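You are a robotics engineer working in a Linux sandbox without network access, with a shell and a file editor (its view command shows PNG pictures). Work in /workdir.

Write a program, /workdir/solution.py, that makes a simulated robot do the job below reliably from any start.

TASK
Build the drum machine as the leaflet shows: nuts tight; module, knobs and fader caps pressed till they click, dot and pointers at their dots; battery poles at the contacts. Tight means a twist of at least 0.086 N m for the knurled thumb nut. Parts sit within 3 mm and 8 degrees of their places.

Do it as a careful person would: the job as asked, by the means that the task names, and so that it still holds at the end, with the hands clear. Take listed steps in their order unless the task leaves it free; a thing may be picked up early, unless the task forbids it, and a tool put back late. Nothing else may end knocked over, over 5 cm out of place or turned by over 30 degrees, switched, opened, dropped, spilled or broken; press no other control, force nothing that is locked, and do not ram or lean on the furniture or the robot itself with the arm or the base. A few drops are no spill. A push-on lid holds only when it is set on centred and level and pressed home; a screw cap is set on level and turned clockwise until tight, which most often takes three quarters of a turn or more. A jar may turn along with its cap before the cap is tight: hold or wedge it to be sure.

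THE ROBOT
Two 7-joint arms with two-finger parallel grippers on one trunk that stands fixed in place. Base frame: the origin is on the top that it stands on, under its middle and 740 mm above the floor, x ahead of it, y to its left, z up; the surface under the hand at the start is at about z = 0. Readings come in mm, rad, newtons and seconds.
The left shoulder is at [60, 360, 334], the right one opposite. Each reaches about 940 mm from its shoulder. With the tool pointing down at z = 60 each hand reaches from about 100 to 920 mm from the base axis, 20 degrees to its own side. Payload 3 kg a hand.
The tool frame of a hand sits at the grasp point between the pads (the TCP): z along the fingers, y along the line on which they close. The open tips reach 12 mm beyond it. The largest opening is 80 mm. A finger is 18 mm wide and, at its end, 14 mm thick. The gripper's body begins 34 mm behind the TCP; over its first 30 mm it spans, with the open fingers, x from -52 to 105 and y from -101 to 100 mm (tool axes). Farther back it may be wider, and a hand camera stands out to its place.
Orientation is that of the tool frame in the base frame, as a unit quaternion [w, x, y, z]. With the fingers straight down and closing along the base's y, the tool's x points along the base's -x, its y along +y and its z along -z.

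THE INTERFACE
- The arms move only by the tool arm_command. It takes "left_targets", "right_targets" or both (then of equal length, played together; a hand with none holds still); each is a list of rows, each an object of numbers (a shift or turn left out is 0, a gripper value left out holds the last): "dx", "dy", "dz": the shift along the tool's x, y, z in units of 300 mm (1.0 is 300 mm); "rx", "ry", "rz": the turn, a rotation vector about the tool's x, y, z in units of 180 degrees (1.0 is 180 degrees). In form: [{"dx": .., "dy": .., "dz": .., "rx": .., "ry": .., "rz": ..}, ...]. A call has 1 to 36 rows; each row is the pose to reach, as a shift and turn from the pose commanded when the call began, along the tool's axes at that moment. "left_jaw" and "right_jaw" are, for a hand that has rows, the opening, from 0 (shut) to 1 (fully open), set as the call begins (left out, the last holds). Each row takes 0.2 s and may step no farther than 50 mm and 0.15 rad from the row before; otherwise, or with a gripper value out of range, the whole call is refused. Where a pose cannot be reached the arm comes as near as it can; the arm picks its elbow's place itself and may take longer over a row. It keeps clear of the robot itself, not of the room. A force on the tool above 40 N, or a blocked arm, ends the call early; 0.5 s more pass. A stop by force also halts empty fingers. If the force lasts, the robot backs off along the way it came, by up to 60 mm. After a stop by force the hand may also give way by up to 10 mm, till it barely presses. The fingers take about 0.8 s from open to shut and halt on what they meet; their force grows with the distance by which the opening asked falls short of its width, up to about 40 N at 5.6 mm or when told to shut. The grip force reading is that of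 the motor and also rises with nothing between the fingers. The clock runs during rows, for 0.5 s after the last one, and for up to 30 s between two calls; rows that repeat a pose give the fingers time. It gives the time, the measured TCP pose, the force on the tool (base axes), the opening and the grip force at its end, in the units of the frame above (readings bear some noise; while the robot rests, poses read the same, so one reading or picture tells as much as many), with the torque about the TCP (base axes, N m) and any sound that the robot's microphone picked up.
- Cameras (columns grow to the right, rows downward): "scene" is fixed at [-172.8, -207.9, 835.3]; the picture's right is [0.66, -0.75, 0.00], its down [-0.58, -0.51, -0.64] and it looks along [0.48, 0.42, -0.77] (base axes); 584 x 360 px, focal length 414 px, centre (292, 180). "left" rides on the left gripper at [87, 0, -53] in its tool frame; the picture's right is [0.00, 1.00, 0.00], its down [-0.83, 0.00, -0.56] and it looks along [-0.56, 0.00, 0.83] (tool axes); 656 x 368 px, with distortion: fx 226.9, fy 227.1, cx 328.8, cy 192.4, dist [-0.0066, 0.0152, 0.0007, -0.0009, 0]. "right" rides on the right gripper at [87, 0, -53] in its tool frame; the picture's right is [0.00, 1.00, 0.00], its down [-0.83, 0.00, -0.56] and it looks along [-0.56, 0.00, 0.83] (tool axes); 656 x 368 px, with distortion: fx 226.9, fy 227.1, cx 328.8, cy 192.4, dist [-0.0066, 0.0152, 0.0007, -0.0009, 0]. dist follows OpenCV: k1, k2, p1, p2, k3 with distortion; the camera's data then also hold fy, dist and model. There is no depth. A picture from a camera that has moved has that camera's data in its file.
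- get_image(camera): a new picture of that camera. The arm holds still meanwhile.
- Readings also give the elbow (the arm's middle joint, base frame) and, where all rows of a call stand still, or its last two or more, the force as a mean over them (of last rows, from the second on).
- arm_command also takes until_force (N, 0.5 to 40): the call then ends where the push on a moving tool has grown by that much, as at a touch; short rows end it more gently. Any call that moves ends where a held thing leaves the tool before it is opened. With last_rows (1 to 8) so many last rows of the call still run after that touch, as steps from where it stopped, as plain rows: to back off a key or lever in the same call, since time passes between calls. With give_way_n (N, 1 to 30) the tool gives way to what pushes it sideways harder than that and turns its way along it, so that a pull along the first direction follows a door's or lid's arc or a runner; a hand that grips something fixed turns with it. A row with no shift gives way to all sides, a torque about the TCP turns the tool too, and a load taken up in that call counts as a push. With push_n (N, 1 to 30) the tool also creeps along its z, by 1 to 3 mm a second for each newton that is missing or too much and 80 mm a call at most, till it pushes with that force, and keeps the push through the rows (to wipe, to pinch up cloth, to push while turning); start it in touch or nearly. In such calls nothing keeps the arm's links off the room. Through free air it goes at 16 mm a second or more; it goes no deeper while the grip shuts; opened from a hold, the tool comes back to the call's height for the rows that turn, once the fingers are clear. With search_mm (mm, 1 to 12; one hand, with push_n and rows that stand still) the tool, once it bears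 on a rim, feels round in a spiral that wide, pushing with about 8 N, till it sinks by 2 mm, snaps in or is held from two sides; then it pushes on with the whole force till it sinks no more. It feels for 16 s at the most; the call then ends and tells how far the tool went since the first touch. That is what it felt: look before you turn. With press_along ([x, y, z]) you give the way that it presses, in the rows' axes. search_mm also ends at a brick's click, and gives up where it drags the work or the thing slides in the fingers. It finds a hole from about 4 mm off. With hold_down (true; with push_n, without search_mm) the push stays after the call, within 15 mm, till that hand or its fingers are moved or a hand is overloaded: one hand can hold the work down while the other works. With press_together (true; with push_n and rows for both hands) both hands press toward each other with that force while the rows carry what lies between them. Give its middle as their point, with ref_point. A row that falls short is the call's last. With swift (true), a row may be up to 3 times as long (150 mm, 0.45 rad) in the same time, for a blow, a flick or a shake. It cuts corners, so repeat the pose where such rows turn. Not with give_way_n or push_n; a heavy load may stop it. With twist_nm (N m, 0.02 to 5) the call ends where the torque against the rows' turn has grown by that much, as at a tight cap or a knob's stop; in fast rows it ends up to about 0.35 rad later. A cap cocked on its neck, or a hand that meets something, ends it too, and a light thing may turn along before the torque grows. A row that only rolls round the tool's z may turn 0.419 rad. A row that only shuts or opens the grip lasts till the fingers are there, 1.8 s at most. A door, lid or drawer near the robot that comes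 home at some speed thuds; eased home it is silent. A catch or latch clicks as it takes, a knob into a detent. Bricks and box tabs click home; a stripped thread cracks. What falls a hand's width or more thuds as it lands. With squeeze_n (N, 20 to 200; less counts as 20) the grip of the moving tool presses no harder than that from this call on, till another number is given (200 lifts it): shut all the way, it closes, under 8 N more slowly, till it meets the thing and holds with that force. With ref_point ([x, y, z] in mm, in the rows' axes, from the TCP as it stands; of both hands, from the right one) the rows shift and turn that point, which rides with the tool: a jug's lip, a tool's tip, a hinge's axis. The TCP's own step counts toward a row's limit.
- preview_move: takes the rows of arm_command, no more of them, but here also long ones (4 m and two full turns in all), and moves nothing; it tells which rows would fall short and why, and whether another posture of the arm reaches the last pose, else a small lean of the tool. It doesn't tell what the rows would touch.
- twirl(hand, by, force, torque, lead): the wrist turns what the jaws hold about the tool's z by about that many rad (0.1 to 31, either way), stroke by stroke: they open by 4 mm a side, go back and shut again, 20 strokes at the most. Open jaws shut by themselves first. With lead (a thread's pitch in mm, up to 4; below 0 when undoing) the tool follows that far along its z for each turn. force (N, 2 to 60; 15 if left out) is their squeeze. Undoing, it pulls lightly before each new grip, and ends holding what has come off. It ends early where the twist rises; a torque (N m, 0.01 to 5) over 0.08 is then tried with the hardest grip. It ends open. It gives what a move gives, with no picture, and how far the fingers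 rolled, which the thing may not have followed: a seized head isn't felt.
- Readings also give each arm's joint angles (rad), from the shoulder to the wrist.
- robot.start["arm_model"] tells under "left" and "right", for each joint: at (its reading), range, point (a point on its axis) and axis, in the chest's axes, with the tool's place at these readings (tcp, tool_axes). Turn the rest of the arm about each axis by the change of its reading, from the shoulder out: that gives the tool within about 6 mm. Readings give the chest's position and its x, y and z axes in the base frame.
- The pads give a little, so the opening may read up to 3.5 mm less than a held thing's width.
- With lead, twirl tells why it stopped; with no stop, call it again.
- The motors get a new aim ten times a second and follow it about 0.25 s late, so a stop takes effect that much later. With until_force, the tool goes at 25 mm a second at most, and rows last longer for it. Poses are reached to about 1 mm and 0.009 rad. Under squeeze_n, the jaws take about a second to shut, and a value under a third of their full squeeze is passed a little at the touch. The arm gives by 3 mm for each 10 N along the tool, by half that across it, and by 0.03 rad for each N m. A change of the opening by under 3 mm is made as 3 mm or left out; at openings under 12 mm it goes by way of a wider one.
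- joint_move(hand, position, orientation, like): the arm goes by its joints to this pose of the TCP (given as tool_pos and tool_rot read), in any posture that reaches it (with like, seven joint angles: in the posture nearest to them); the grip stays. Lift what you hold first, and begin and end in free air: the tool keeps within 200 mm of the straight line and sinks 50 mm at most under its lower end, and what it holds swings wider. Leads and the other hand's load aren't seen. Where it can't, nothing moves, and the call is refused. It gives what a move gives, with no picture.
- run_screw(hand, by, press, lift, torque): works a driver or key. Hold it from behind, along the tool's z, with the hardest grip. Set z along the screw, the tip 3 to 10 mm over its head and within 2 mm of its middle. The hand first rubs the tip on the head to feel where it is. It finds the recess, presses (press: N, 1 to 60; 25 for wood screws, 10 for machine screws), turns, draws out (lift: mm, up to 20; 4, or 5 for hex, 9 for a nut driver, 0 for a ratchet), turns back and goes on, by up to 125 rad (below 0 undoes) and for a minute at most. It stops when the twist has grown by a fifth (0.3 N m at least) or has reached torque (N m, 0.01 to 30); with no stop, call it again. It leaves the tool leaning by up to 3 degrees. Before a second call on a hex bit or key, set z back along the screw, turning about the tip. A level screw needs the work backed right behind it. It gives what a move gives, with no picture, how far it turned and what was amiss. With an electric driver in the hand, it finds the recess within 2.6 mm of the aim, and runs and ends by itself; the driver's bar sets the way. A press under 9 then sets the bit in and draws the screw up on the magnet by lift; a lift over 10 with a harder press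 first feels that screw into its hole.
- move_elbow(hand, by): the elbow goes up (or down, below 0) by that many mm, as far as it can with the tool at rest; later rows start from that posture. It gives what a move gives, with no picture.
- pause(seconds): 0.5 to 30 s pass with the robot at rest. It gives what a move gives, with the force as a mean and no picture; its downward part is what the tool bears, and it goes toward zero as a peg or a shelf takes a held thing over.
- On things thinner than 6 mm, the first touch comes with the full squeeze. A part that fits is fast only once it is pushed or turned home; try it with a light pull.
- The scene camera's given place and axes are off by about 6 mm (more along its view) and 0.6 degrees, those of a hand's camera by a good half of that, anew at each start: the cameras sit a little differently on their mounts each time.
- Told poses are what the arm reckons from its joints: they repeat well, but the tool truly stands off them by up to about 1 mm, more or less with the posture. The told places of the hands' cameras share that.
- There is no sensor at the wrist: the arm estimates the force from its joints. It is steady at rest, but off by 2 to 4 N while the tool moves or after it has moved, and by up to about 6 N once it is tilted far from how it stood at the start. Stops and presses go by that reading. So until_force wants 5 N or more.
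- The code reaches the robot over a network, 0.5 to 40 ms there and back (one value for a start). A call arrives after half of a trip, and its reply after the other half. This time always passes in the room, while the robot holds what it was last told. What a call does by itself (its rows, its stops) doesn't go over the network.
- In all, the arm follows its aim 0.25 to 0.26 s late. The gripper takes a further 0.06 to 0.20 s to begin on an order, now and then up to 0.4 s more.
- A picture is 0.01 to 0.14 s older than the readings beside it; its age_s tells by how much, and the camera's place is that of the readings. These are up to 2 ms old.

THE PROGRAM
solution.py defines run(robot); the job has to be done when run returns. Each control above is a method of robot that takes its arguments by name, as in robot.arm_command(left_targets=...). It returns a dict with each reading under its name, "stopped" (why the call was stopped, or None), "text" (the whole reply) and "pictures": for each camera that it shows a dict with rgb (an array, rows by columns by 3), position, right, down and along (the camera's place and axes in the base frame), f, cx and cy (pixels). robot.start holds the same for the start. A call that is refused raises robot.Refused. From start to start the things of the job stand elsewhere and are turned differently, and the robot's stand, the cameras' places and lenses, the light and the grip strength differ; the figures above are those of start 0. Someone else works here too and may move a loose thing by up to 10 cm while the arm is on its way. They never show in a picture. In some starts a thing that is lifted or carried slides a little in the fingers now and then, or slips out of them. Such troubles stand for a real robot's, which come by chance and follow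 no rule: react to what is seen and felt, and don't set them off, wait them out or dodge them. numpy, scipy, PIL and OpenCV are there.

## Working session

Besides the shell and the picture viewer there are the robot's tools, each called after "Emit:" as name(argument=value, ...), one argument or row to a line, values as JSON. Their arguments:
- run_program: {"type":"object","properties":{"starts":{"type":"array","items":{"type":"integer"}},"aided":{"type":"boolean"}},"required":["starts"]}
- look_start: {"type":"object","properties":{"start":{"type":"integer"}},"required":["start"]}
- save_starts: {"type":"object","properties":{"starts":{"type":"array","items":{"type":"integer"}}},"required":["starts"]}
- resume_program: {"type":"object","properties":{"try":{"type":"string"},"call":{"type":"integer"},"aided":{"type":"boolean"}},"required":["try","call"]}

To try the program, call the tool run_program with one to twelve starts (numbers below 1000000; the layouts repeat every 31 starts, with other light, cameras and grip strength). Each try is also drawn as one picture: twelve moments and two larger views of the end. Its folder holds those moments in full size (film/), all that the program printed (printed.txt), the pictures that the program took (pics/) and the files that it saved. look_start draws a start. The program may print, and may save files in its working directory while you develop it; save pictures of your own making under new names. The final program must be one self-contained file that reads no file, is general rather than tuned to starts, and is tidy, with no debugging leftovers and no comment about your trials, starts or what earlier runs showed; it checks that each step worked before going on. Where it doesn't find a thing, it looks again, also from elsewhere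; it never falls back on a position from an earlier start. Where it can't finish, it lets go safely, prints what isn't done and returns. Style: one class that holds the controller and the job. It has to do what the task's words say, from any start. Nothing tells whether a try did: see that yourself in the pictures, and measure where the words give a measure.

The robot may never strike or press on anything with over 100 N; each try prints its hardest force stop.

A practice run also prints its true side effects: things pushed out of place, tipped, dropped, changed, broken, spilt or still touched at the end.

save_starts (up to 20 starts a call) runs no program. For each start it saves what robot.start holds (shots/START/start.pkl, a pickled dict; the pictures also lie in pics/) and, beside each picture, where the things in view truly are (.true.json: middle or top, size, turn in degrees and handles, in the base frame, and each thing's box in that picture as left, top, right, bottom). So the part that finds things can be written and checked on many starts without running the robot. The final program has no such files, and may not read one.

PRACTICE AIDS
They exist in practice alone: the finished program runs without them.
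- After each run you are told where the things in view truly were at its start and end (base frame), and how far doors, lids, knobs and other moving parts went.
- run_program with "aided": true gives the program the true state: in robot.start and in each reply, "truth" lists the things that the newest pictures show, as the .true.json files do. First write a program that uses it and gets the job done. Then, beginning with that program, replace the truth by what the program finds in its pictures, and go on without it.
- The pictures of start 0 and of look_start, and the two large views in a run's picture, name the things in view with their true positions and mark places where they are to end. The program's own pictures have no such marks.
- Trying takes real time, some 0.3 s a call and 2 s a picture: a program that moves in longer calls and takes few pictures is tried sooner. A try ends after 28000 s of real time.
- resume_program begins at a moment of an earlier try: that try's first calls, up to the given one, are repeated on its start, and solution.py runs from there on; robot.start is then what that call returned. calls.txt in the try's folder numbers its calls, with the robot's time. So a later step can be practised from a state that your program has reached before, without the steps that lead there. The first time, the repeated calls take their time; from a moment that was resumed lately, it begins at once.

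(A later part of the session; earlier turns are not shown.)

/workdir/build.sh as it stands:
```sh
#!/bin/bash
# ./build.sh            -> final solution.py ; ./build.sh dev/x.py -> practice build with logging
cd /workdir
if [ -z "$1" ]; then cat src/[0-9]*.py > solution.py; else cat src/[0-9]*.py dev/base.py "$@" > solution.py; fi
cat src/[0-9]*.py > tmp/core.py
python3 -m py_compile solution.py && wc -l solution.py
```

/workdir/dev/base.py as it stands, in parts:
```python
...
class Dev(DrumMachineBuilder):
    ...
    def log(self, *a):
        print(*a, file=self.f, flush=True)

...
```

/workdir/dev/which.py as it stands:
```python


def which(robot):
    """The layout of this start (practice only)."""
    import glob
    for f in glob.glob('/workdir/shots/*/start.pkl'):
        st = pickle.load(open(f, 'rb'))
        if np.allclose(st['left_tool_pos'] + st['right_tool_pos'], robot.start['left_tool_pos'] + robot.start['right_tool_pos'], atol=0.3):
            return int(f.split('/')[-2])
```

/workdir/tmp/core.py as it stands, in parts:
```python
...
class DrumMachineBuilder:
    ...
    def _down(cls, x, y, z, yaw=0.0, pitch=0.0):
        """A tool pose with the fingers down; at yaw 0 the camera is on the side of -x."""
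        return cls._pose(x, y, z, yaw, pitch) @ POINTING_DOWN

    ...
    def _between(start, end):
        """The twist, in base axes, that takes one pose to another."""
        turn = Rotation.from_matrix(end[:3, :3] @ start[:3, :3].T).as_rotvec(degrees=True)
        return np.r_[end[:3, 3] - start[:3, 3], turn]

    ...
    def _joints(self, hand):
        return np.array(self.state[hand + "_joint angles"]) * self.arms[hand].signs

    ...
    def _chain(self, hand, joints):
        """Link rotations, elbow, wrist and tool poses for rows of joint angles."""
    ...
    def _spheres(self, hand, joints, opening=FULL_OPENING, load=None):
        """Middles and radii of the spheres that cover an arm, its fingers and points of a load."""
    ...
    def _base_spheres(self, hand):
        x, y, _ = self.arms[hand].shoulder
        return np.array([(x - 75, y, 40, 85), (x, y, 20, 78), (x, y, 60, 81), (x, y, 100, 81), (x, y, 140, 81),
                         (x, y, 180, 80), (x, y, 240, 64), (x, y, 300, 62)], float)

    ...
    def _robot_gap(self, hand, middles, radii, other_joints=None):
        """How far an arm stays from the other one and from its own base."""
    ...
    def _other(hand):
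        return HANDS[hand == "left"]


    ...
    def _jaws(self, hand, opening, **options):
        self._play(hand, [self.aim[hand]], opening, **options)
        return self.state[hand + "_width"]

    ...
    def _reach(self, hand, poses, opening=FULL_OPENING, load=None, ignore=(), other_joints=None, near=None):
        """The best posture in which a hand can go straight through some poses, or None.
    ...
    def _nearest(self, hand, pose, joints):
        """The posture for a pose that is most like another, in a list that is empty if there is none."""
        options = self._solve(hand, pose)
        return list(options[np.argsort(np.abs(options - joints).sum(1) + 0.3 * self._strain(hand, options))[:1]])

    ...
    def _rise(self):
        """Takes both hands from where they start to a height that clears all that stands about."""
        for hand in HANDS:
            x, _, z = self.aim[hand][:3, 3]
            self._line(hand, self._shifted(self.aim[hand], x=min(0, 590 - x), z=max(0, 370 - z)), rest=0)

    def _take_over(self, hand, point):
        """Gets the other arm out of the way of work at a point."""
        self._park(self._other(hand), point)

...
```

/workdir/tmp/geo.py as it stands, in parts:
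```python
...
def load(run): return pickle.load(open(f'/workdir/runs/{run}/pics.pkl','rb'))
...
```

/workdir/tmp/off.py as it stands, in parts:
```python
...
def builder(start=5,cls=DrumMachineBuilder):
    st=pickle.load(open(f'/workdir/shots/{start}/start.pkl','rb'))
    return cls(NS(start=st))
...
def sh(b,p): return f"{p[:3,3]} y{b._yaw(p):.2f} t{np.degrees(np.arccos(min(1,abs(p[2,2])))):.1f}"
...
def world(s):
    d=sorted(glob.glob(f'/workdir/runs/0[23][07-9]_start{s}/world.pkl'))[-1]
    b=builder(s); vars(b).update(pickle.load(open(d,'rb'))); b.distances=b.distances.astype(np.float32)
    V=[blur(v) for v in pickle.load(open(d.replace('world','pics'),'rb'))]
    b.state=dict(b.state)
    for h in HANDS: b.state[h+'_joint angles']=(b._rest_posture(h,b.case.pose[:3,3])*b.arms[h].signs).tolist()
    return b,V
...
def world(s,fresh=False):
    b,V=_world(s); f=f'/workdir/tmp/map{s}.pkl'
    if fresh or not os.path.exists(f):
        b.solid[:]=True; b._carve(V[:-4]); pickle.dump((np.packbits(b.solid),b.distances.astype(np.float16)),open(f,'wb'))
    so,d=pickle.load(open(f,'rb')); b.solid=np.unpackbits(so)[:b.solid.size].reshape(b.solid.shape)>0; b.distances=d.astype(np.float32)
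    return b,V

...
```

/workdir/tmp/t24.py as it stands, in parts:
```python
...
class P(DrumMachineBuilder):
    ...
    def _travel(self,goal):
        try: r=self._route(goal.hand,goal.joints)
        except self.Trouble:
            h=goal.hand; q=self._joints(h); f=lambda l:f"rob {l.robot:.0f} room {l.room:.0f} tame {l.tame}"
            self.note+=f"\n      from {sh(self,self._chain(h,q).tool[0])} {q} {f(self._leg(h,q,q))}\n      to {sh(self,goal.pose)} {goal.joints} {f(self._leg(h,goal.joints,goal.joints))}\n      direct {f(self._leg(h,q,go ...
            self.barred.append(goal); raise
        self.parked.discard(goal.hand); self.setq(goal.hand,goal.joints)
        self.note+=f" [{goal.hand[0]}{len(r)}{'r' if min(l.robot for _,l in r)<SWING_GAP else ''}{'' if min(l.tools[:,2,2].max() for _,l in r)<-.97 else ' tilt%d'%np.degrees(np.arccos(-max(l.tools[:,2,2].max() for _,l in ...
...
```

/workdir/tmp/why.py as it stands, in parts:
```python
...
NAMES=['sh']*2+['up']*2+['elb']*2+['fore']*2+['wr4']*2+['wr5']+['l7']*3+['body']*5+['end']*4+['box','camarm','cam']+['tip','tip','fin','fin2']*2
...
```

```bash
cd /workdir/tmp; grep -h '#143 \|#187 ' ../runs/036_start6/log.txt | grep -o 'q\[[^]]*\]'; cat > t56.py <<'E'
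from why import *
b,V=world(6)
for q in ([l for l in os.popen("grep -h '#143 \\|#187 ' ../runs/036_start6/log.txt | grep -o 'q\\[[^]]*\\]'")]):
    q=np.array(q.strip()[2:-1].split(),float)
    m,r=b._spheres('right',q,53.); print(sh(b,b._chain('right',q).tool[0]),b._robot_gap('right',m,r))
    own=np.vstack([b._base_spheres('right'),np.c_[m[0,:3],r[:3]]])
    D=np.linalg.norm(m[0,8:,None]-own[:,:3],axis=2)-r[8:,None]-own[:,3]
    for k in np.argsort(D.min(1))[:4]: print('  ',NAMES[8+k],m[0,8+k],D[k].min().round(1),own[D[k].argmin()])
E
python3 t56.py; grep -n 'def preview' -A6 ../dev/xlib.py; grep -h PREVIEW ../runs/*/log.txt | head -3 | cut -c1-300; python3 why.py 16,183,-399 26,170,-301 25,73,-216 25,495,-45 27,87,-182 27,69,-73 7,483,124 6,177,-301 | cut -c1-420
```

```text
q[ 1.02  0.13 -0.1   2.96 -0.42  0.88 -0.04]
q[ 0.92  0.17 -0.03  2.96 -0.46  0.85 -0.01]
[ 181.86 -275.41   53.64] y78.34 t48.0 [33.94]
   tip [ 147.76 -274.9    53.16] 33.9 [  60. -360.   60.   81.]
   tip [ 148.86 -269.66   47.21] 38.9 [  60. -360.   60.   81.]
   cam [ 178.96 -287.55  166.18] 39.0 [  60. -360.  180.   80.]
   fin [ 148.13 -263.13   58.2 ] 40.0 [  60. -360.   60.   81.]
[ 180.82 -281.8    44.88] y77.76 t48.2 [29.87]
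   tip [ 146.72 -280.95   44.45] 29.9 [  60. -360.   60.   81.]
   cam [ 178.01 -293.53  157.46] 34.6 [  60. -360.  140.   81.]
   tip [ 147.87 -275.74   38.49] 35.1 [  60. -360.   60.   81.]
   fin [ 147.22 -269.17   49.46] 35.4 [  60. -360.   60.   81.]
92:    def preview(self, h, pose):
93-        tw = self._between(self.aim[h], pose).reshape(2, 3) @ self.aim[h][:3, :3] / [[300.], [180.]]
94-        t = time.time()
95-        r = self.robot.preview_move(**{h + '_targets': [dict(zip(("dx", "dy", "dz", "rx", "ry", "rz"), tw.ravel().tolist()))]})
96-        self.log('PREVIEW', h, self.show(pose), r['text'][-230:].split('(row 1:')[-1], round(time.time() - t, 1))
PREVIEW 153 -231 -45 120 {'stopped': None, 'text': 'left hand would fall short: row 1 (row 1: the arm would meet the other arm; short by 44.0 mm and 0.262 rad; no clear posture reaches the last pose from here; it does with the tool turned by [-0.192, 0.192, 0.0] rad about the base axes)', 'left hand
PREVIEW 170 -210 -45 120 {'stopped': None, 'text': 'left hand would fall short: row 1 (row 1: the arm would meet the other arm; short by 12.0 mm and 0.087 rad; no clear posture reaches the last pose from here; it does with the tool turned by [-0.192, 0.192, 0.0] rad about the base axes)', 'left hand
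PREVIEW 153 -231 -45 22 {'stopped': None, 'text': "left hand would fall short: row 1 (row 1: the arm would meet the robot's body; short by 61.0 mm and 0.279 rad; no clear posture reaches the last pose from here)", 'left hand would fall short': "row 1 (row 1: the arm would meet the robot's body; shor
16 nut yellow [ 183.53 -398.57    0.  ] y-0.00 t0.0
    l 0: rob -49(cam) room 11 / rob -50(cam) room 38 | 90: rob -46(body) room -3(body map) / rob -47(body) room 31 | 180: rob -4(l7) room 8 / rob -3(box) room 38 | 270: rob -46(body) room -3(body map) / rob -47(body) room 31
    r 0: rob -49(cam) room 11 / rob -50(cam) room 38 | 90: rob -46(body) room -3(body map) / rob -47(body) room 31 | 180: rob -4(l7) room 8 / rob -7(box) room 38 | 270: rob -46(body) room -3(body map) / rob -47(body) room 31
26 pad blue [ 169.89 -300.63   -0.  ] y78.00 t0.0
    l 0: rob -28(body) room -8(body map) / rob -26(body) room 38 | 90: rob -17(body) room 3 / rob -15(body) room 55 | 180: rob -28(body) room -8(body map) / rob -26(body) room 38 | 270: rob -20(cam) room 21 / rob -18(cam) room 55
    r 0: rob -28(body) room -8(body map) / noIK | 90: rob -17(body) room 3 / noIK | 180: rob -28(body) room -8(body map) / noIK | 270: rob -20(cam) room 21 / noIK
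25 pad blue [  72.82 -216.47   -0.  ] y36.00 t0.0
    l 0: rob -11(body) room -37(l7 map) / rob -9(body) room -11(body map) | 90: rob -5(cam) room -37(l7 map) / rob -4(cam) room -14(body map) | 180: rob -11(body) room -37(l7 map) / rob -9(body) room -11(body map) | 270: rob -2(end) room -37(l7 map) / rob 0(body) room -14(body map)
    r 0: rob -11(body) room -37(l7 map) / rob -9(body) room -11(body map) | 90: rob -5(cam) room -37(l7 map) / rob -4(cam) room -14(body map) | 180: rob -11(body) room -37(l7 map) / rob -9(body) room -11(body map) | 270: rob -2(end) room -37(l7 map) / rob 0(body) room -14(body map)
25 cap orange [494.73 -45.05   0.  ] y126.00 t0.0
    l 0: rob 296 room -19(body map) / rob 289 room 13 | 90: rob 297 room -18(cam map) / rob 290 room 12 | 180: rob 297 room -19(body map) / rob 291 room 13 | 270: rob 296 room -7(end thing) / rob 290 room 30
    r 0: rob 262 room -19(body map) / rob 255 room 13 | 90: rob 263 room -18(cam map) / rob 255 room 12 | 180: rob 262 room -19(body map) / rob 255 room 13 | 270: rob 263 room -7(end thing) / rob 255 room 30
27 pad blue [  87.47 -182.27   -0.  ] y84.00 t0.0
    l 0: rob -13(cam) room -44(l7 map) / rob -11(cam) room -19(body map) | 90: rob -4(body) room -44(l7 map) / rob -4(end) room -19(body map) | 180: rob 45 room -44(l7 map) / rob 47 room -19(body map) | 270: rob -4(body) room -44(l7 map) / rob -4(end) room -19(body map)
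    r 0: rob -13(cam) room -44(l7 map) / rob -11(cam) room -19(body map) | 90: rob -4(body) room -44(l7 map) / rob -4(end) room -19(body map) | 180: rob 45 room -44(l7 map) / rob 12(box) room -19(body map) | 270: rob -4(body) room -44(l7 map) / rob -4(end) room -19(body map)
27 pad yellow [ 69.16 -72.65  -0.  ] y66.00 t0.0
    l 0: rob 104 room -19(body thing) / rob 105 room -7(body thing) | 90: rob 110 room -11(body thing) / rob 111 room 14 | 180: rob 154 room -19(body thing) / rob 156 room -7(body thing) | 270: rob 110 room -16(cam thing) / rob 111 room -8(cam thing)
    r 0: rob 59 room -19(body thing) / rob 105 room -7(body thing) | 90: rob 101 room -11(body thing) / rob 111 room 14 | 180: rob 59 room -19(body thing) / rob 146 room -7(body thing) | 270: rob 101 room -16(cam thing) / rob 111 room -8(cam thing)
7 cap orange [483.55 123.96   0.  ] y132.00 t0.0
    l 0: rob 236 room -8(end map) / rob 226 room 26 | 90: rob 231 room -4(cam map) / rob 222 room 29 | 180: rob 232 room -8(end map) / rob 223 room 26 | 270: rob 231 room 2(end map) / rob 222 room 35
    r 0: rob 284 room -8(end map) / rob 296 room 26 | 90: rob 283 room -4(cam map) / rob 296 room 29 | 180: rob 284 room -8(end map) / rob 296 room 26 | 270: rob 283 room 2(end map) / rob 295 room 35
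6 pad blue [ 176.32 -300.38   -0.  ] y18.00 t0.0
    l 0: rob -58(cam) room 6 / rob -56(cam) room 38 | 90: rob -51(body) room 10 / rob -50(end) room 42 | 180: rob -3(box) room 6 / rob -1(box) room 38 | 270: rob -51(body) room 18 / rob -50(end) room 42
    r 0: rob -58(cam) room 6 / rob -56(cam) room 38 | 90: rob -51(body) room 10 / rob -50(end) room 42 | 180: rob -3(box) room 6 / rob -3(box) room 38 | 270: rob -51(body) room 18 / rob -50(end) room 42
```

View /workdir/tmp/a.png

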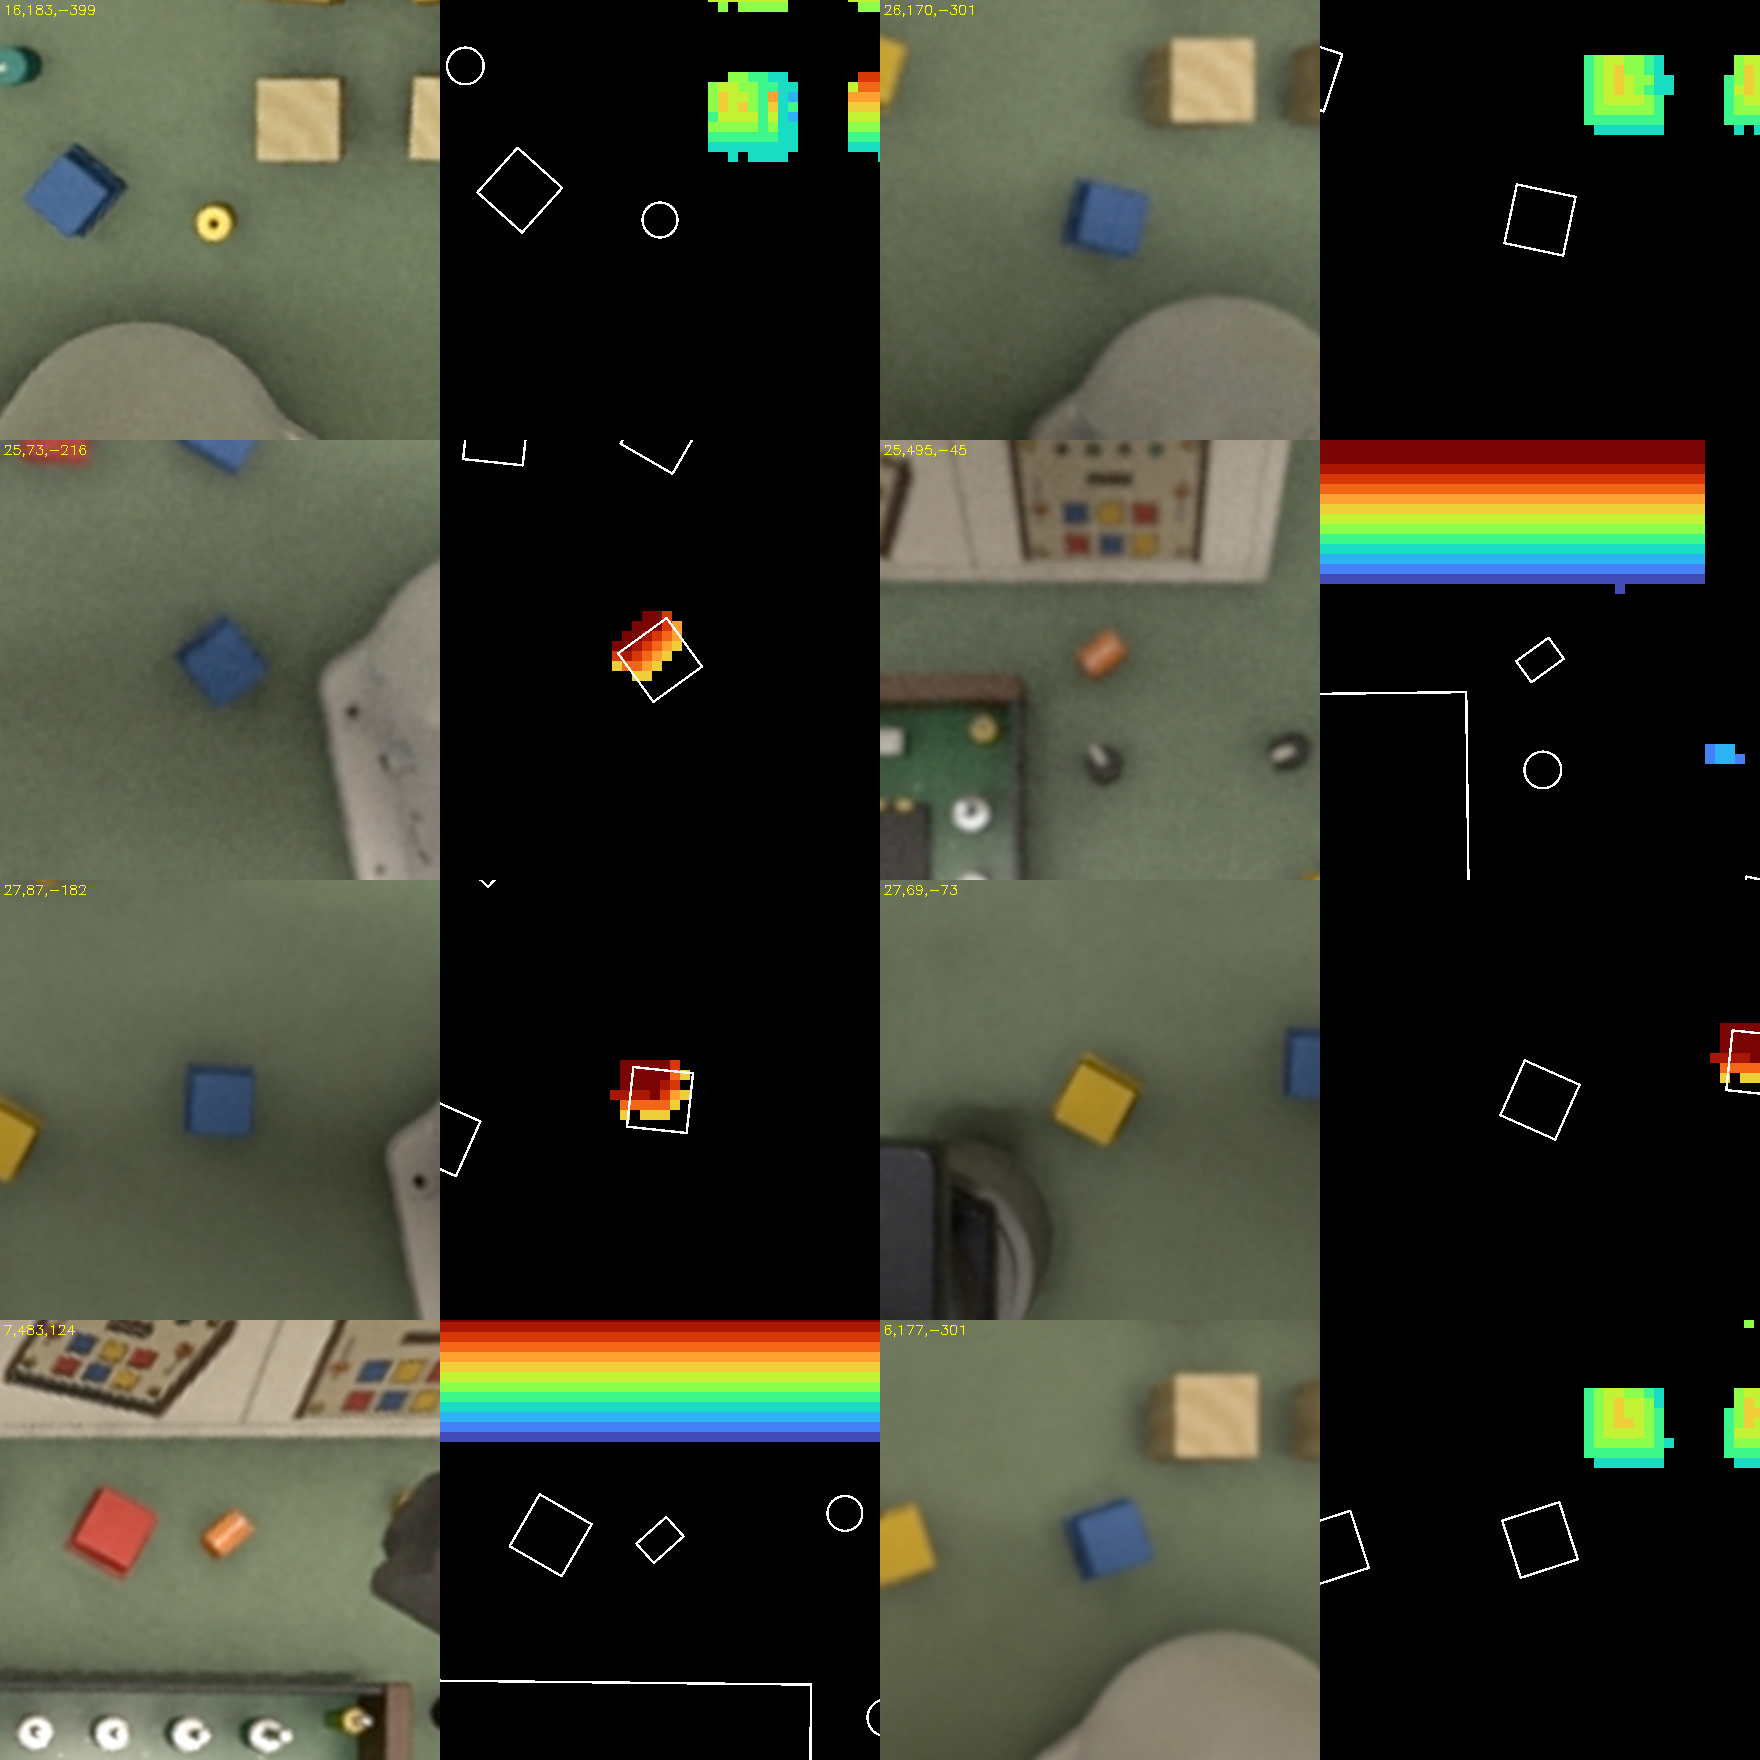

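```bash
cd /workdir; cat > dev/e22.py <<'E'


import re
class E22(E):
    def main(self):
        s = which(self.robot); rng = np.random.default_rng(s); out = []
        hand = 'left' if s % 2 == 0 else 'right'
        base = self.arms['right'].shoulder * [1, 1, 0]
        self.solid[:] = False; self.distances[:] = 999
        self._rise(); self._take_over(hand, np.array([170., -280.]))
        while time.time() - self.t0 < 200:
            az = rng.uniform(-25, 100); u = np.array([np.cos(np.radians(az)), np.sin(np.radians(az)), 0])
            if rng.uniform() < .55: yaw, lean = az + rng.uniform(-50, 50), rng.uniform(25, 70)
            elif hand == 'left' and rng.uniform() < .4: yaw, lean = rng.uniform(0, 360), rng.uniform(-15, 15)
            else: yaw, lean = az + 180 + rng.uniform(-50, 50), rng.uniform(-30, 0)
            opening = rng.choice([28., 42., 53.])
            pose = self._down(*(base + 250 * u + [0, 0, 130]), yaw, lean)
            goal = self._reach(hand, [pose], opening, near=self._joints(hand))
            if not goal: continue
            try:
                self._travel(goal); self._jaws(hand, opening)
            except self.Trouble as e:
                self.log(e); self.barred.clear(); continue
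            for k in range(12):
                a = np.radians(az + rng.uniform(-12, 12)); u = np.array([np.cos(a), np.sin(a), 0])
                z = rng.choice([15., 25., 60., 100.]); y2, l2 = yaw + rng.uniform(-15, 15), lean + rng.uniform(-8, 8)
                poses = [self._down(*(base + r * u + [0, 0, z]), y2, l2) for r in [235] + list(205 - 3.0 * np.arange(35))]
                rows = []
                for p in poses:
                    tw = self._between(self.aim[hand], p).reshape(2, 3) @ self.aim[hand][:3, :3] / [[300.], [180.]]
                    rows.append(dict(zip(("dx", "dy", "dz", "rx", "ry", "rz"), tw.ravel().tolist())))
                t = self.robot.preview_move(**{hand + '_targets': rows})['text']
                out.append(dict(hand=hand, poses=np.array(poses), text=t, opening=opening, q=self._joints(hand), other=self._joints(self._other(hand))))
                self.log(hand, round(az), round(y2), round(l2), z, t[:230])
        pickle.dump(out, open('probes.pkl', 'wb'))


JOB = E22
E
./build.sh dev/xlib.py dev/which.py dev/full.py dev/e22.py
```

```text
2322 solution.py
```

Emit:
run_program(
  starts=[10,5],
)

```text
start 10: the program ran to its end; ended at 69 s after 159 calls; force stops 0; side effects: none; picture: runs/038_start10/film.png
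truly, at the start (base frame, mm): drum machine case middle [320.0, 285.0, 26.0], turned -90.0 degrees; square battery middle [523.0, 607.0, 9.0], turned -30.0 degrees; red drum pad middle [310.0, 64.0, 9.0], turned -24.0 degrees; blue drum pad middle [74.0, 154.0, 9.0], turned -9.0 degrees; yellow drum pad middle [154.0, 107.0, 9.0], turned -3.0 degrees; blue drum pad middle [218.0, -43.0, 9.0], turned 171.0 degrees; yellow drum pad middle [159.0, 187.0, 9.0], turned -73.0 degrees; red drum pad middle [489.0, 322.0, 9.0], turned 159.0 degrees; face plate middle [240.0, 569.0, 9.0], turned 141.0 degrees; sound module middle [417.0, 488.0, 8.0], turned 105.0 degrees; knurled thumb nut middle [452.0, -86.0, 6.0], turned -156.0 degrees; knurled thumb nut middle [373.0, 135.0, 6.0], turned -78.0 degrees; knurled thumb nut middle [268.0, -62.0, 6.0], turned -179.0 degrees; knurled thumb nut middle [511.0, -7.0, 6.0], turned 6.0 degrees; black pointer knob middle [465.0, 199.0, 9.0], turned -71.0 degrees; teal pointer knob middle [378.0, 47.0, 9.0], turned 33.0 degrees
truly, at the end (base frame, mm): drum machine case middle [320.0, 285.0, 26.0], turned -90.0 degrees; square battery middle [523.0, 607.0, 9.0], turned -30.0 degrees; red drum pad middle [310.0, 64.0, 9.0], turned -24.0 degrees; blue drum pad middle [74.0, 154.0, 9.0], turned -9.0 degrees; yellow drum pad middle [154.0, 107.0, 9.0], turned -3.0 degrees; blue drum pad middle [218.0, -43.0, 9.0], turned 171.0 degrees; yellow drum pad middle [159.0, 187.0, 9.0], turned -73.0 degrees; red drum pad middle [489.0, 322.0, 9.0], turned 159.0 degrees; face plate middle [240.0, 569.0, 9.0], turned 141.0 degrees; sound module middle [417.0, 488.0, 8.0], turned 105.0 degrees; knurled thumb nut middle [452.0, -86.0, 6.0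], turned -156.0 degrees; knurled thumb nut middle [373.0, 135.0, 6.0], turned -78.0 degrees; knurled thumb nut middle [268.0, -62.0, 6.0], turned -179.0 degrees; knurled thumb nut middle [511.0, -7.0, 6.0], turned 6.0 degrees; black pointer knob middle [465.0, 199.0, 9.0], turned -71.0 degrees; teal pointer knob middle [378.0, 47.0, 9.0], turned 33.0 degrees

start 5: the program ran to its end; ended at 89 s after 165 calls; force stops 0; side effects: df teal2 tipped; df teal2 was pushed out of place; picture: runs/038_start5/film.png
truly, at the start (base frame, mm): drum machine case middle [310.0, 31.0, 26.0], turned -90.0 degrees; square battery middle [477.0, 198.0, 9.0], turned 57.0 degrees; red drum pad middle [259.0, -200.0, 9.0], turned -8.0 degrees; blue drum pad middle [153.0, -231.0, 9.0], turned 45.0 degrees; yellow drum pad middle [148.0, -18.0, 9.0], turned 89.0 degrees; blue drum pad middle [235.0, -140.0, 9.0], turned 112.0 degrees; yellow drum pad middle [344.0, -243.0, 9.0], turned -2.0 degrees; red drum pad middle [527.0, -225.0, 9.0], turned 11.0 degrees; face plate middle [275.0, 324.0, 9.0], turned -35.0 degrees; sound module middle [539.0, 363.0, 8.0], turned -86.0 degrees; knurled thumb nut middle [315.0, -161.0, 6.0], turned 88.0 degrees; knurled thumb nut middle [536.0, -362.0, 6.0], turned 61.0 degrees; knurled thumb nut middle [281.0, -261.0, 6.0], turned 92.0 degrees; knurled thumb nut middle [375.0, -163.0, 6.0], turned 127.0 degrees; black pointer knob middle [481.0, 4.0, 9.0], turned 19.0 degrees; teal pointer knob middle [451.0, -274.0, 9.0], turned 102.0 degrees
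truly, at the end (base frame, mm): drum machine case middle [310.0, 31.0, 26.0], turned -90.0 degrees; square battery middle [477.0, 198.0, 9.0], turned 57.0 degrees; red drum pad middle [259.0, -200.0, 9.0], turned -8.0 degrees; blue drum pad middle [153.0, -231.0, 9.0], turned 45.0 degrees; yellow drum pad middle [148.0, -18.0, 9.0], turned 89.0 degrees; blue drum pad middle [235.0, -140.0, 9.0], turned 112.0 degrees; red drum pad middle [527.0, -225.0, 9.0], turned 11.0 degrees; face plate middle [275.0, 324.0, 9.0], turned -35.0 degrees; sound module middle [539.0, 363.0, 8.0], turned -86.0 degrees; knurled thumb nut middle [315.0, -161.0, 6.0], turned 88.0 degrees; knurled thumb nut middle [280.0, -260.0, 6.0], turned 92.0 degrees; black pointer knob middle [481.0, 4.0, 9.0], turned 19.0 degrees; black pointer knob middle [461.0, -60.0, 9.0], turned -101.0 degrees; fader cap middle [423.0, -154.0, 7.0], turned -64.0 degrees; fader cap middle [491.0, -148.0, 7.0], turned -97.0 degrees; teal block middle [310.0, -293.0, 26.0], turned -61.0 degrees
```

```bash
cd /workdir; grep -v '^  #' runs/038_start10/log.txt | head -4 | cut -c1-300; cat > tmp/t57.py <<'E'
from why import *
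D=[d for s in (10,5) for d in pickle.load(open(f'/workdir/runs/038_start{s}/probes.pkl','rb'))]
print(D[0]['text'])
b=builder(5); R=[]
for d in D:
    m=re.search(r'row (\d+): ([^;]*);',d['text'])
    if not m: continue
    k=int(m[1])-1
    if k<2: continue
    pose=(d['poses'][k]+d['poses'][k-1])/2; h=d['hand']
    q=b._nearest(h,pose,d['q'])
    if not q: continue
    M,r=b._spheres(h,q[0],d['opening'])
    theirs=b._spheres('right',d['other'])[0][0,:3] if h=='left' else M[0,:3]
    own=np.vstack([b._base_spheres('right'),np.c_[theirs,r[:3]]])
    G=np.linalg.norm(M[0,8:,None]-own[:,:3],axis=2)-r[8:,None]-own[:,3]; i=G.min(1).argmin()
    R.append((h[0],m[2][-22:],NAMES[8+i],round(G.min()),round(M[0,8+i,2]),round(np.hypot(*(M[0,8+i,:2]-[60,-360]))),round(np.degrees(np.arctan2(*(M[0,8+i,:2]-[60,-360])[::-1]))),round(np.degrees(np.arccos(-pose[2,2]))),round(q[0][3],2)))
from itertools import groupby
for k,g in groupby(sorted(R),key=lambda r:r[:3]):
    g=list(g); print(k,len(g),' '.join(f"{r[3]}(z{r[4]},a{r[6]},l{r[7]})" for r in g[::max(1,len(g)//14)]))
E
cd tmp; python3 t57.py
```

```text
left -8 167 3 15.0 left hand would fall short: row 18, 19, 20, 21, 22, 23, 24, 25, 26, 27, 28, 29, 30, 31, 32, 33, 34, 35, 36 (row 18: the arm would meet the robot's body; short by 3.0 mm and 0.0 rad; no clear posture reaches the last pose from here
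left -8 178 -7 25.0 left hand would fall short: row 22, 23, 24, 25, 26, 27, 28, 29, 30, 31, 32, 33, 34, 35, 36 (row 22: the arm would meet the other arm; short by 5.0 mm and 0.0 rad; no clear posture reaches the last pose from here)
left -8 177 -6 25.0 left hand would fall short: row 22, 23, 24, 25, 26, 27, 28, 29, 30, 31, 32, 33, 34, 35, 36 (row 22: the arm would meet the other arm; short by 5.0 mm and 0.0 rad; no clear posture reaches the last pose from here)
left -8 159 6 15.0 left hand would fall short: row 17, 18, 19, 20, 21, 22, 23, 24, 25, 26, 27, 28, 29, 30, 31, 32, 33, 34, 35, 36 (row 17: the arm would meet the other arm; short by 5.0 mm and 0.0 rad; no clear posture reaches the last pose from her
left hand would fall short: row 18, 19, 20, 21, 22, 23, 24, 25, 26, 27, 28, 29, 30, 31, 32, 33, 34, 35, 36 (row 18: the arm would meet the robot's body; short by 3.0 mm and 0.0 rad; no clear posture reaches the last pose from here)
('l', " meet the robot's body", 'body') 34 13(z126,a74,l6) 13(z166,a7,l6) 15(z80,a75,l7) 15(z162,a-6,l21) 16(z80,a1,l7) 17(z79,a53,l13) 18(z80,a6,l12) 18(z89,a60,l13) 18(z161,a26,l22) 19(z75,a23,l25) 19(z84,a66,l26) 19(z161,a-1,l22) 20(z90,a90,l10) 20(z121,a72,l22) 21(z161,a57,l23) 22(z84,a-3,l26) 25(z89,a72,l14)
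('l', " meet the robot's body", 'box') 14 14(z172,a40,l20) 15(z172,a41,l26) 19(z172,a41,l25) 19(z172,a46,l22) 26(z86,a13,l16) 26(z96,a20,l13) 26(z128,a51,l6) 27(z86,a51,l14) 27(z97,a6,l23) 27(z97,a45,l23) 28(z95,a45,l13) 28(z132,a52,l21) 29(z87,a46,l26) 31(z97,a43,l23)
('l', " meet the robot's body", 'cam') 48 -13(z208,a31,l37) -3(z206,a44,l34) 0(z211,a23,l44) 7(z167,a-28,l36) 12(z121,a4,l34) 13(z126,a11,l28) 14(z133,a39,l36) 15(z114,a-7,l26) 15(z121,a-12,l33) 15(z132,a25,l35) 16(z98,a43,l12) 16(z133,a32,l36) 18(z120,a56,l32) 19(z125,a32,l41) 19(z137,a68,l7) 20(z97,a49,l4)
('l', " meet the robot's body", 'l7') 1 18(z145,a0,l3)
('l', " meet the robot's body", 'tip') 7 22(z58,a6,l31) 24(z13,a0,l32) 24(z22,a5,l28) 25(z58,a55,l35) 26(z98,a53,l36) 28(z13,a-5,l31) 28(z23,a37,l35)
('l', 'uld meet the other arm', 'body') 3 12(z165,a-11,l12) 23(z76,a-24,l23) 23(z87,a-20,l20)
('l', 'uld meet the other arm', 'box') 3 18(z93,a-2,l6) 20(z93,a0,l7) 20(z172,a19,l19)
('l', 'uld meet the other arm', 'cam') 7 -16(z205,a27,l33) -15(z171,a55,l3) -13(z202,a6,l29) -13(z206,a15,l34) -11(z165,a-17,l33) -8(z204,a-9,l31) -3(z205,a-13,l32)
('l', 'uld meet the other arm', 'l7') 4 15(z144,a2,l6) 15(z300,a-7,l0) 15(z300,a-11,l3) 17(z155,a-9,l1)
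('r', " meet the robot's body", 'body') 13 15(z126,a31,l3) 16(z126,a48,l1) 18(z81,a11,l4) 18(z126,a44,l2) 20(z75,a7,l25) 21(z69,a10,l35) 21(z80,a17,l8) 21(z82,a-1,l30) 21(z125,a9,l10) 21(z126,a35,l5) 22(z70,a6,l34) 23(z81,a12,l32) 25(z79,a40,l36)
('r', " meet the robot's body", 'box') 10 8(z170,a0,l13) 18(z128,a2,l5) 19(z161,a20,l6) 20(z92,a10,l5) 21(z81,a23,l2) 22(z92,a-10,l4) 22(z94,a10,l8) 22(z94,a-11,l10) 23(z82,a8,l3) 23(z94,a-5,l7)
('r', " meet the robot's body", 'cam') 26 -20(z168,a-22,l37) -6(z170,a-13,l42) -5(z210,a-23,l41) 0(z170,a6,l42) 2(z172,a-20,l47) 7(z212,a-26,l47) 9(z131,a-14,l34) 10(z127,a-18,l46) 10(z134,a-6,l40) 11(z126,a-17,l43) 11(z135,a-17,l41) 12(z125,a-29,l41) 12(z126,a-17,l43) 12(z136,a-9,l44) 12(z136,a-4,l42) 12(z137,a-30,l46) 13(z123,a-1,l36) 14(z126,a-5,l42) 14(z138,a0,l52) 14(z172,a16,l46) 15(z125,a-2,l41) 15(z126,a-19,l43) 16(z213,a-6,l54) 17(z137,a11,l47) 18(z138,a6,l48) 23(z122,a-11,l36)
('r', " meet the robot's body", 'end') 2 20(z56,a-15,l50) 20(z93,a-34,l47)
('r', " meet the robot's body", 'l7') 13 14(z144,a21,l6) 15(z339,a-4,l6) 16(z155,a6,l4) 19(z145,a19,l1) 19(z339,a26,l6) 20(z340,a-14,l2) 21(z338,a6,l8) 22(z190,a17,l1) 23(z339,a23,l5) 23(z340,a4,l0) 23(z340,a26,l2) 24(z340,a28,l0) 26(z340,a33,l2)
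('r', " meet the robot's body", 'tip') 6 9(z16,a1,l56) 10(z16,a-10,l57) 20(z100,a-9,l53) 23(z60,a-4,l56) 23(z100,a14,l51) 25(z13,a17,l34)
('r', " meet the robot's body", 'wr4') 18 -11(z297,a2,l23) -10(z297,a17,l36) -7(z298,a11,l34) -6(z267,a17,l25) 0(z264,a6,l27) 0(z267,a7,l28) 3(z333,a-3,l41) 7(z257,a18,l28) 9(z339,a61,l21) 14(z340,a68,l26) 22(z253,a66,l15) 27(z266,a89,l28) 30(z265,a70,l27) 30(z265,a86,l26) 32(z262,a78,l35) 33(z256,a78,l21) 35(z256,a75,l26) 35(z265,a78,l25)
('r', '(1 is at the shoulder)', 'body') 3 24(z82,a1,l30) 39(z81,a42,l6) 45(z121,a17,l23)
('r', '(1 is at the shoulder)', 'cam') 4 -1(z172,a-12,l46) 1(z172,a-12,l45) 21(z126,a-6,l27) 23(z168,a-29,l36)
('r', '(1 is at the shoulder)', 'end') 2 24(z101,a15,l30) 31(z102,a14,l28)
('r', '(1 is at the shoulder)', 'l7') 1 71(z145,a27,l1)
('r', '(1 is at the shoulder)', 'wr4') 20 -12(z332,a11,l34) -11(z295,a21,l34) -1(z250,a7,l29) 0(z301,a70,l24) 1(z301,a67,l32) 7(z301,a79,l32) 8(z256,a72,l34) 8(z302,a77,l25) 9(z238,a-22,l10) 9(z253,a72,l18) 12(z243,a-7,l12) 14(z267,a66,l23) 15(z244,a-6,l6) 17(z235,a-15,l7) 17(z250,a-17,l8) 17(z255,a81,l19) 18(z258,a76,l29) 18(z301,a70,l27) 20(z266,a66,l31) 32(z253,a85,l16)
('r', '(1 is at the shoulder)', 'wr5') 1 45(z322,a36,l26)
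```

```bash
cd /workdir/tmp; cat > t58.py <<'E'
from why import *
D=[d for s in (10,5) for d in pickle.load(open(f'/workdir/runs/038_start{s}/probes.pkl','rb'))]
b=builder(5); P=[]; O=[]; W=[]
for d in D:
    m=re.search(r'row (\d+): ([^;]*);',d['text'])
    if not m or 'meet' not in m[2]: continue
    k=int(m[1])-1
    if k<2: continue
    pose=(d['poses'][k]+d['poses'][k-1])/2; h=d['hand']
    q=b._nearest(h,pose,d['q'])
    if not q: continue
    M,r=b._spheres(h,q[0],d['opening'])
    own=b._base_spheres('right')
    G=np.linalg.norm(M[0,8:,None]-own[:,:3],axis=2)-r[8:,None]-own[:,3]; i=G.min(1).argmin()
    if NAMES[8+i] in('wr4','wr5') or M[0,8+i,2]>230 or (h=='right' and q[0][3]>3.0): continue
    P.append(pose); O.append(d['opening']); W.append((h[0],'other' in m[2],NAMES[8+i]))
P+=[b._down(181.86,-275.41,53.64,78.3,48),b._down(180.8,-281.8,44.9,77.8,48.2)]; O+=[53,53]; W+=[('r',False,'s6')]*2
P=np.array(P); O=np.array(O); print(len(P))
P[:,:2,3]-=[60,-360]
pickle.dump((P,O,W),open('probe.pkl','wb'))
from scipy.optimize import least_squares
ZS=np.array([0,40,80,120,150,180,210.])
def model(x,fixed=True):
    R=x[:7]; S=x[7:].reshape(-1,4)
    S=np.vstack([S,S*[1,-1,1,1]])
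    C=np.einsum('nij,sj->nsi',P[:,:3,:3],S[:,:3])+P[:,None,:3,3]
    zz=np.linspace(0,210,43); RR=np.interp(zz,ZS,R); rad=np.hypot(C[...,0],C[...,1])
    G=(np.hypot(rad[...,None]-RR,C[...,2:3]-zz)*np.where(rad[...,None]<RR,1,1)).min(2)-S[:,3]
    return G
S0=np.array([(0,0,-130,53),(0,0,-66,32),(0,36,-66,32),(0,72,-66,32),(0,87,-48,16),(0,87,-85,16),(-32,0,-65,22),(55,0,-70,20),(92,0,-66,21),(0,47,0,14),(0,0,0,14)],float); S0[:,3]+=35
x0=np.r_[np.full(7,62.),S0.ravel()]
def res(x): return np.r_[model(x).min(1),(x-x0)*.08]
f=least_squares(res,x0,loss='soft_l1')
G=model(f.x); print(f.x[:7]); print(np.c_[f.x[7:].reshape(-1,4),np.bincount(G.argmin(1)%len(S0),minlength=len(S0))]); e=G.min(1); print(np.percentile(e,[0,5,25,50,75,95,100]),e[-2:])
for k in np.argsort(-np.abs(e))[:8]: print(W[k],e[k].round(1),sh(b,P[k]),O[k])
E
python3 t58.py
```

```text
173
[36.7  74.92 74.87 74.14 82.74 10.24 51.7 ]
[[  10.     -0.   -125.03   76.41    2.  ]
 [   2.22   -0.    -66.23   64.25    3.  ]
 [   8.44   34.32  -70.9    56.91    0.  ]
 [  -5.28   88.24  -71.2    42.11   11.  ]
 [  -5.83   87.36  -29.17   32.59   15.  ]
 [   5.07   93.22  -84.29   47.51    1.  ]
 [ -67.07   24.38  -48.11   11.39   58.  ]
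 [  46.17    2.66  -75.34   46.15    0.  ]
 [  99.85    8.84  -78.39   32.95   55.  ]
 [  -0.12   31.98    7.57   36.29   27.  ]
 [   1.62   -6.38   -8.62   45.51    1.  ]]
[-5.46 -4.33 -1.3   0.01  1.18  6.69 33.27] [12.64  7.66]
('r', False, 'body') 33.3 [176.18  89.26 100.  ] y-121.44 t1.9 53.0
('r', False, 'body') 27.2 [190.9  15.2 100. ] y-146.69 t0.3 28.0
('r', False, 'body') 27.0 [169.57  88.98 100.  ] y-124.63 t0.1 53.0
('r', False, 'box') 21.6 [156.45  99.67 100.  ] y-129.90 t1.9 53.0
('r', False, 'body') 17.6 [172.65 -49.11 100.  ] y-165.18 t2.2 28.0
('r', False, 's6') 12.6 [121.86  84.59  53.64] y78.30 t48.0 53.0
('l', True, 'l7') 11.7 [164.52 -31.45  60.  ] y174.67 t3.1 42.0
('r', False, 'box') 9.4 [153.35  67.38 100.  ] y-165.00 t5.2 28.0
```

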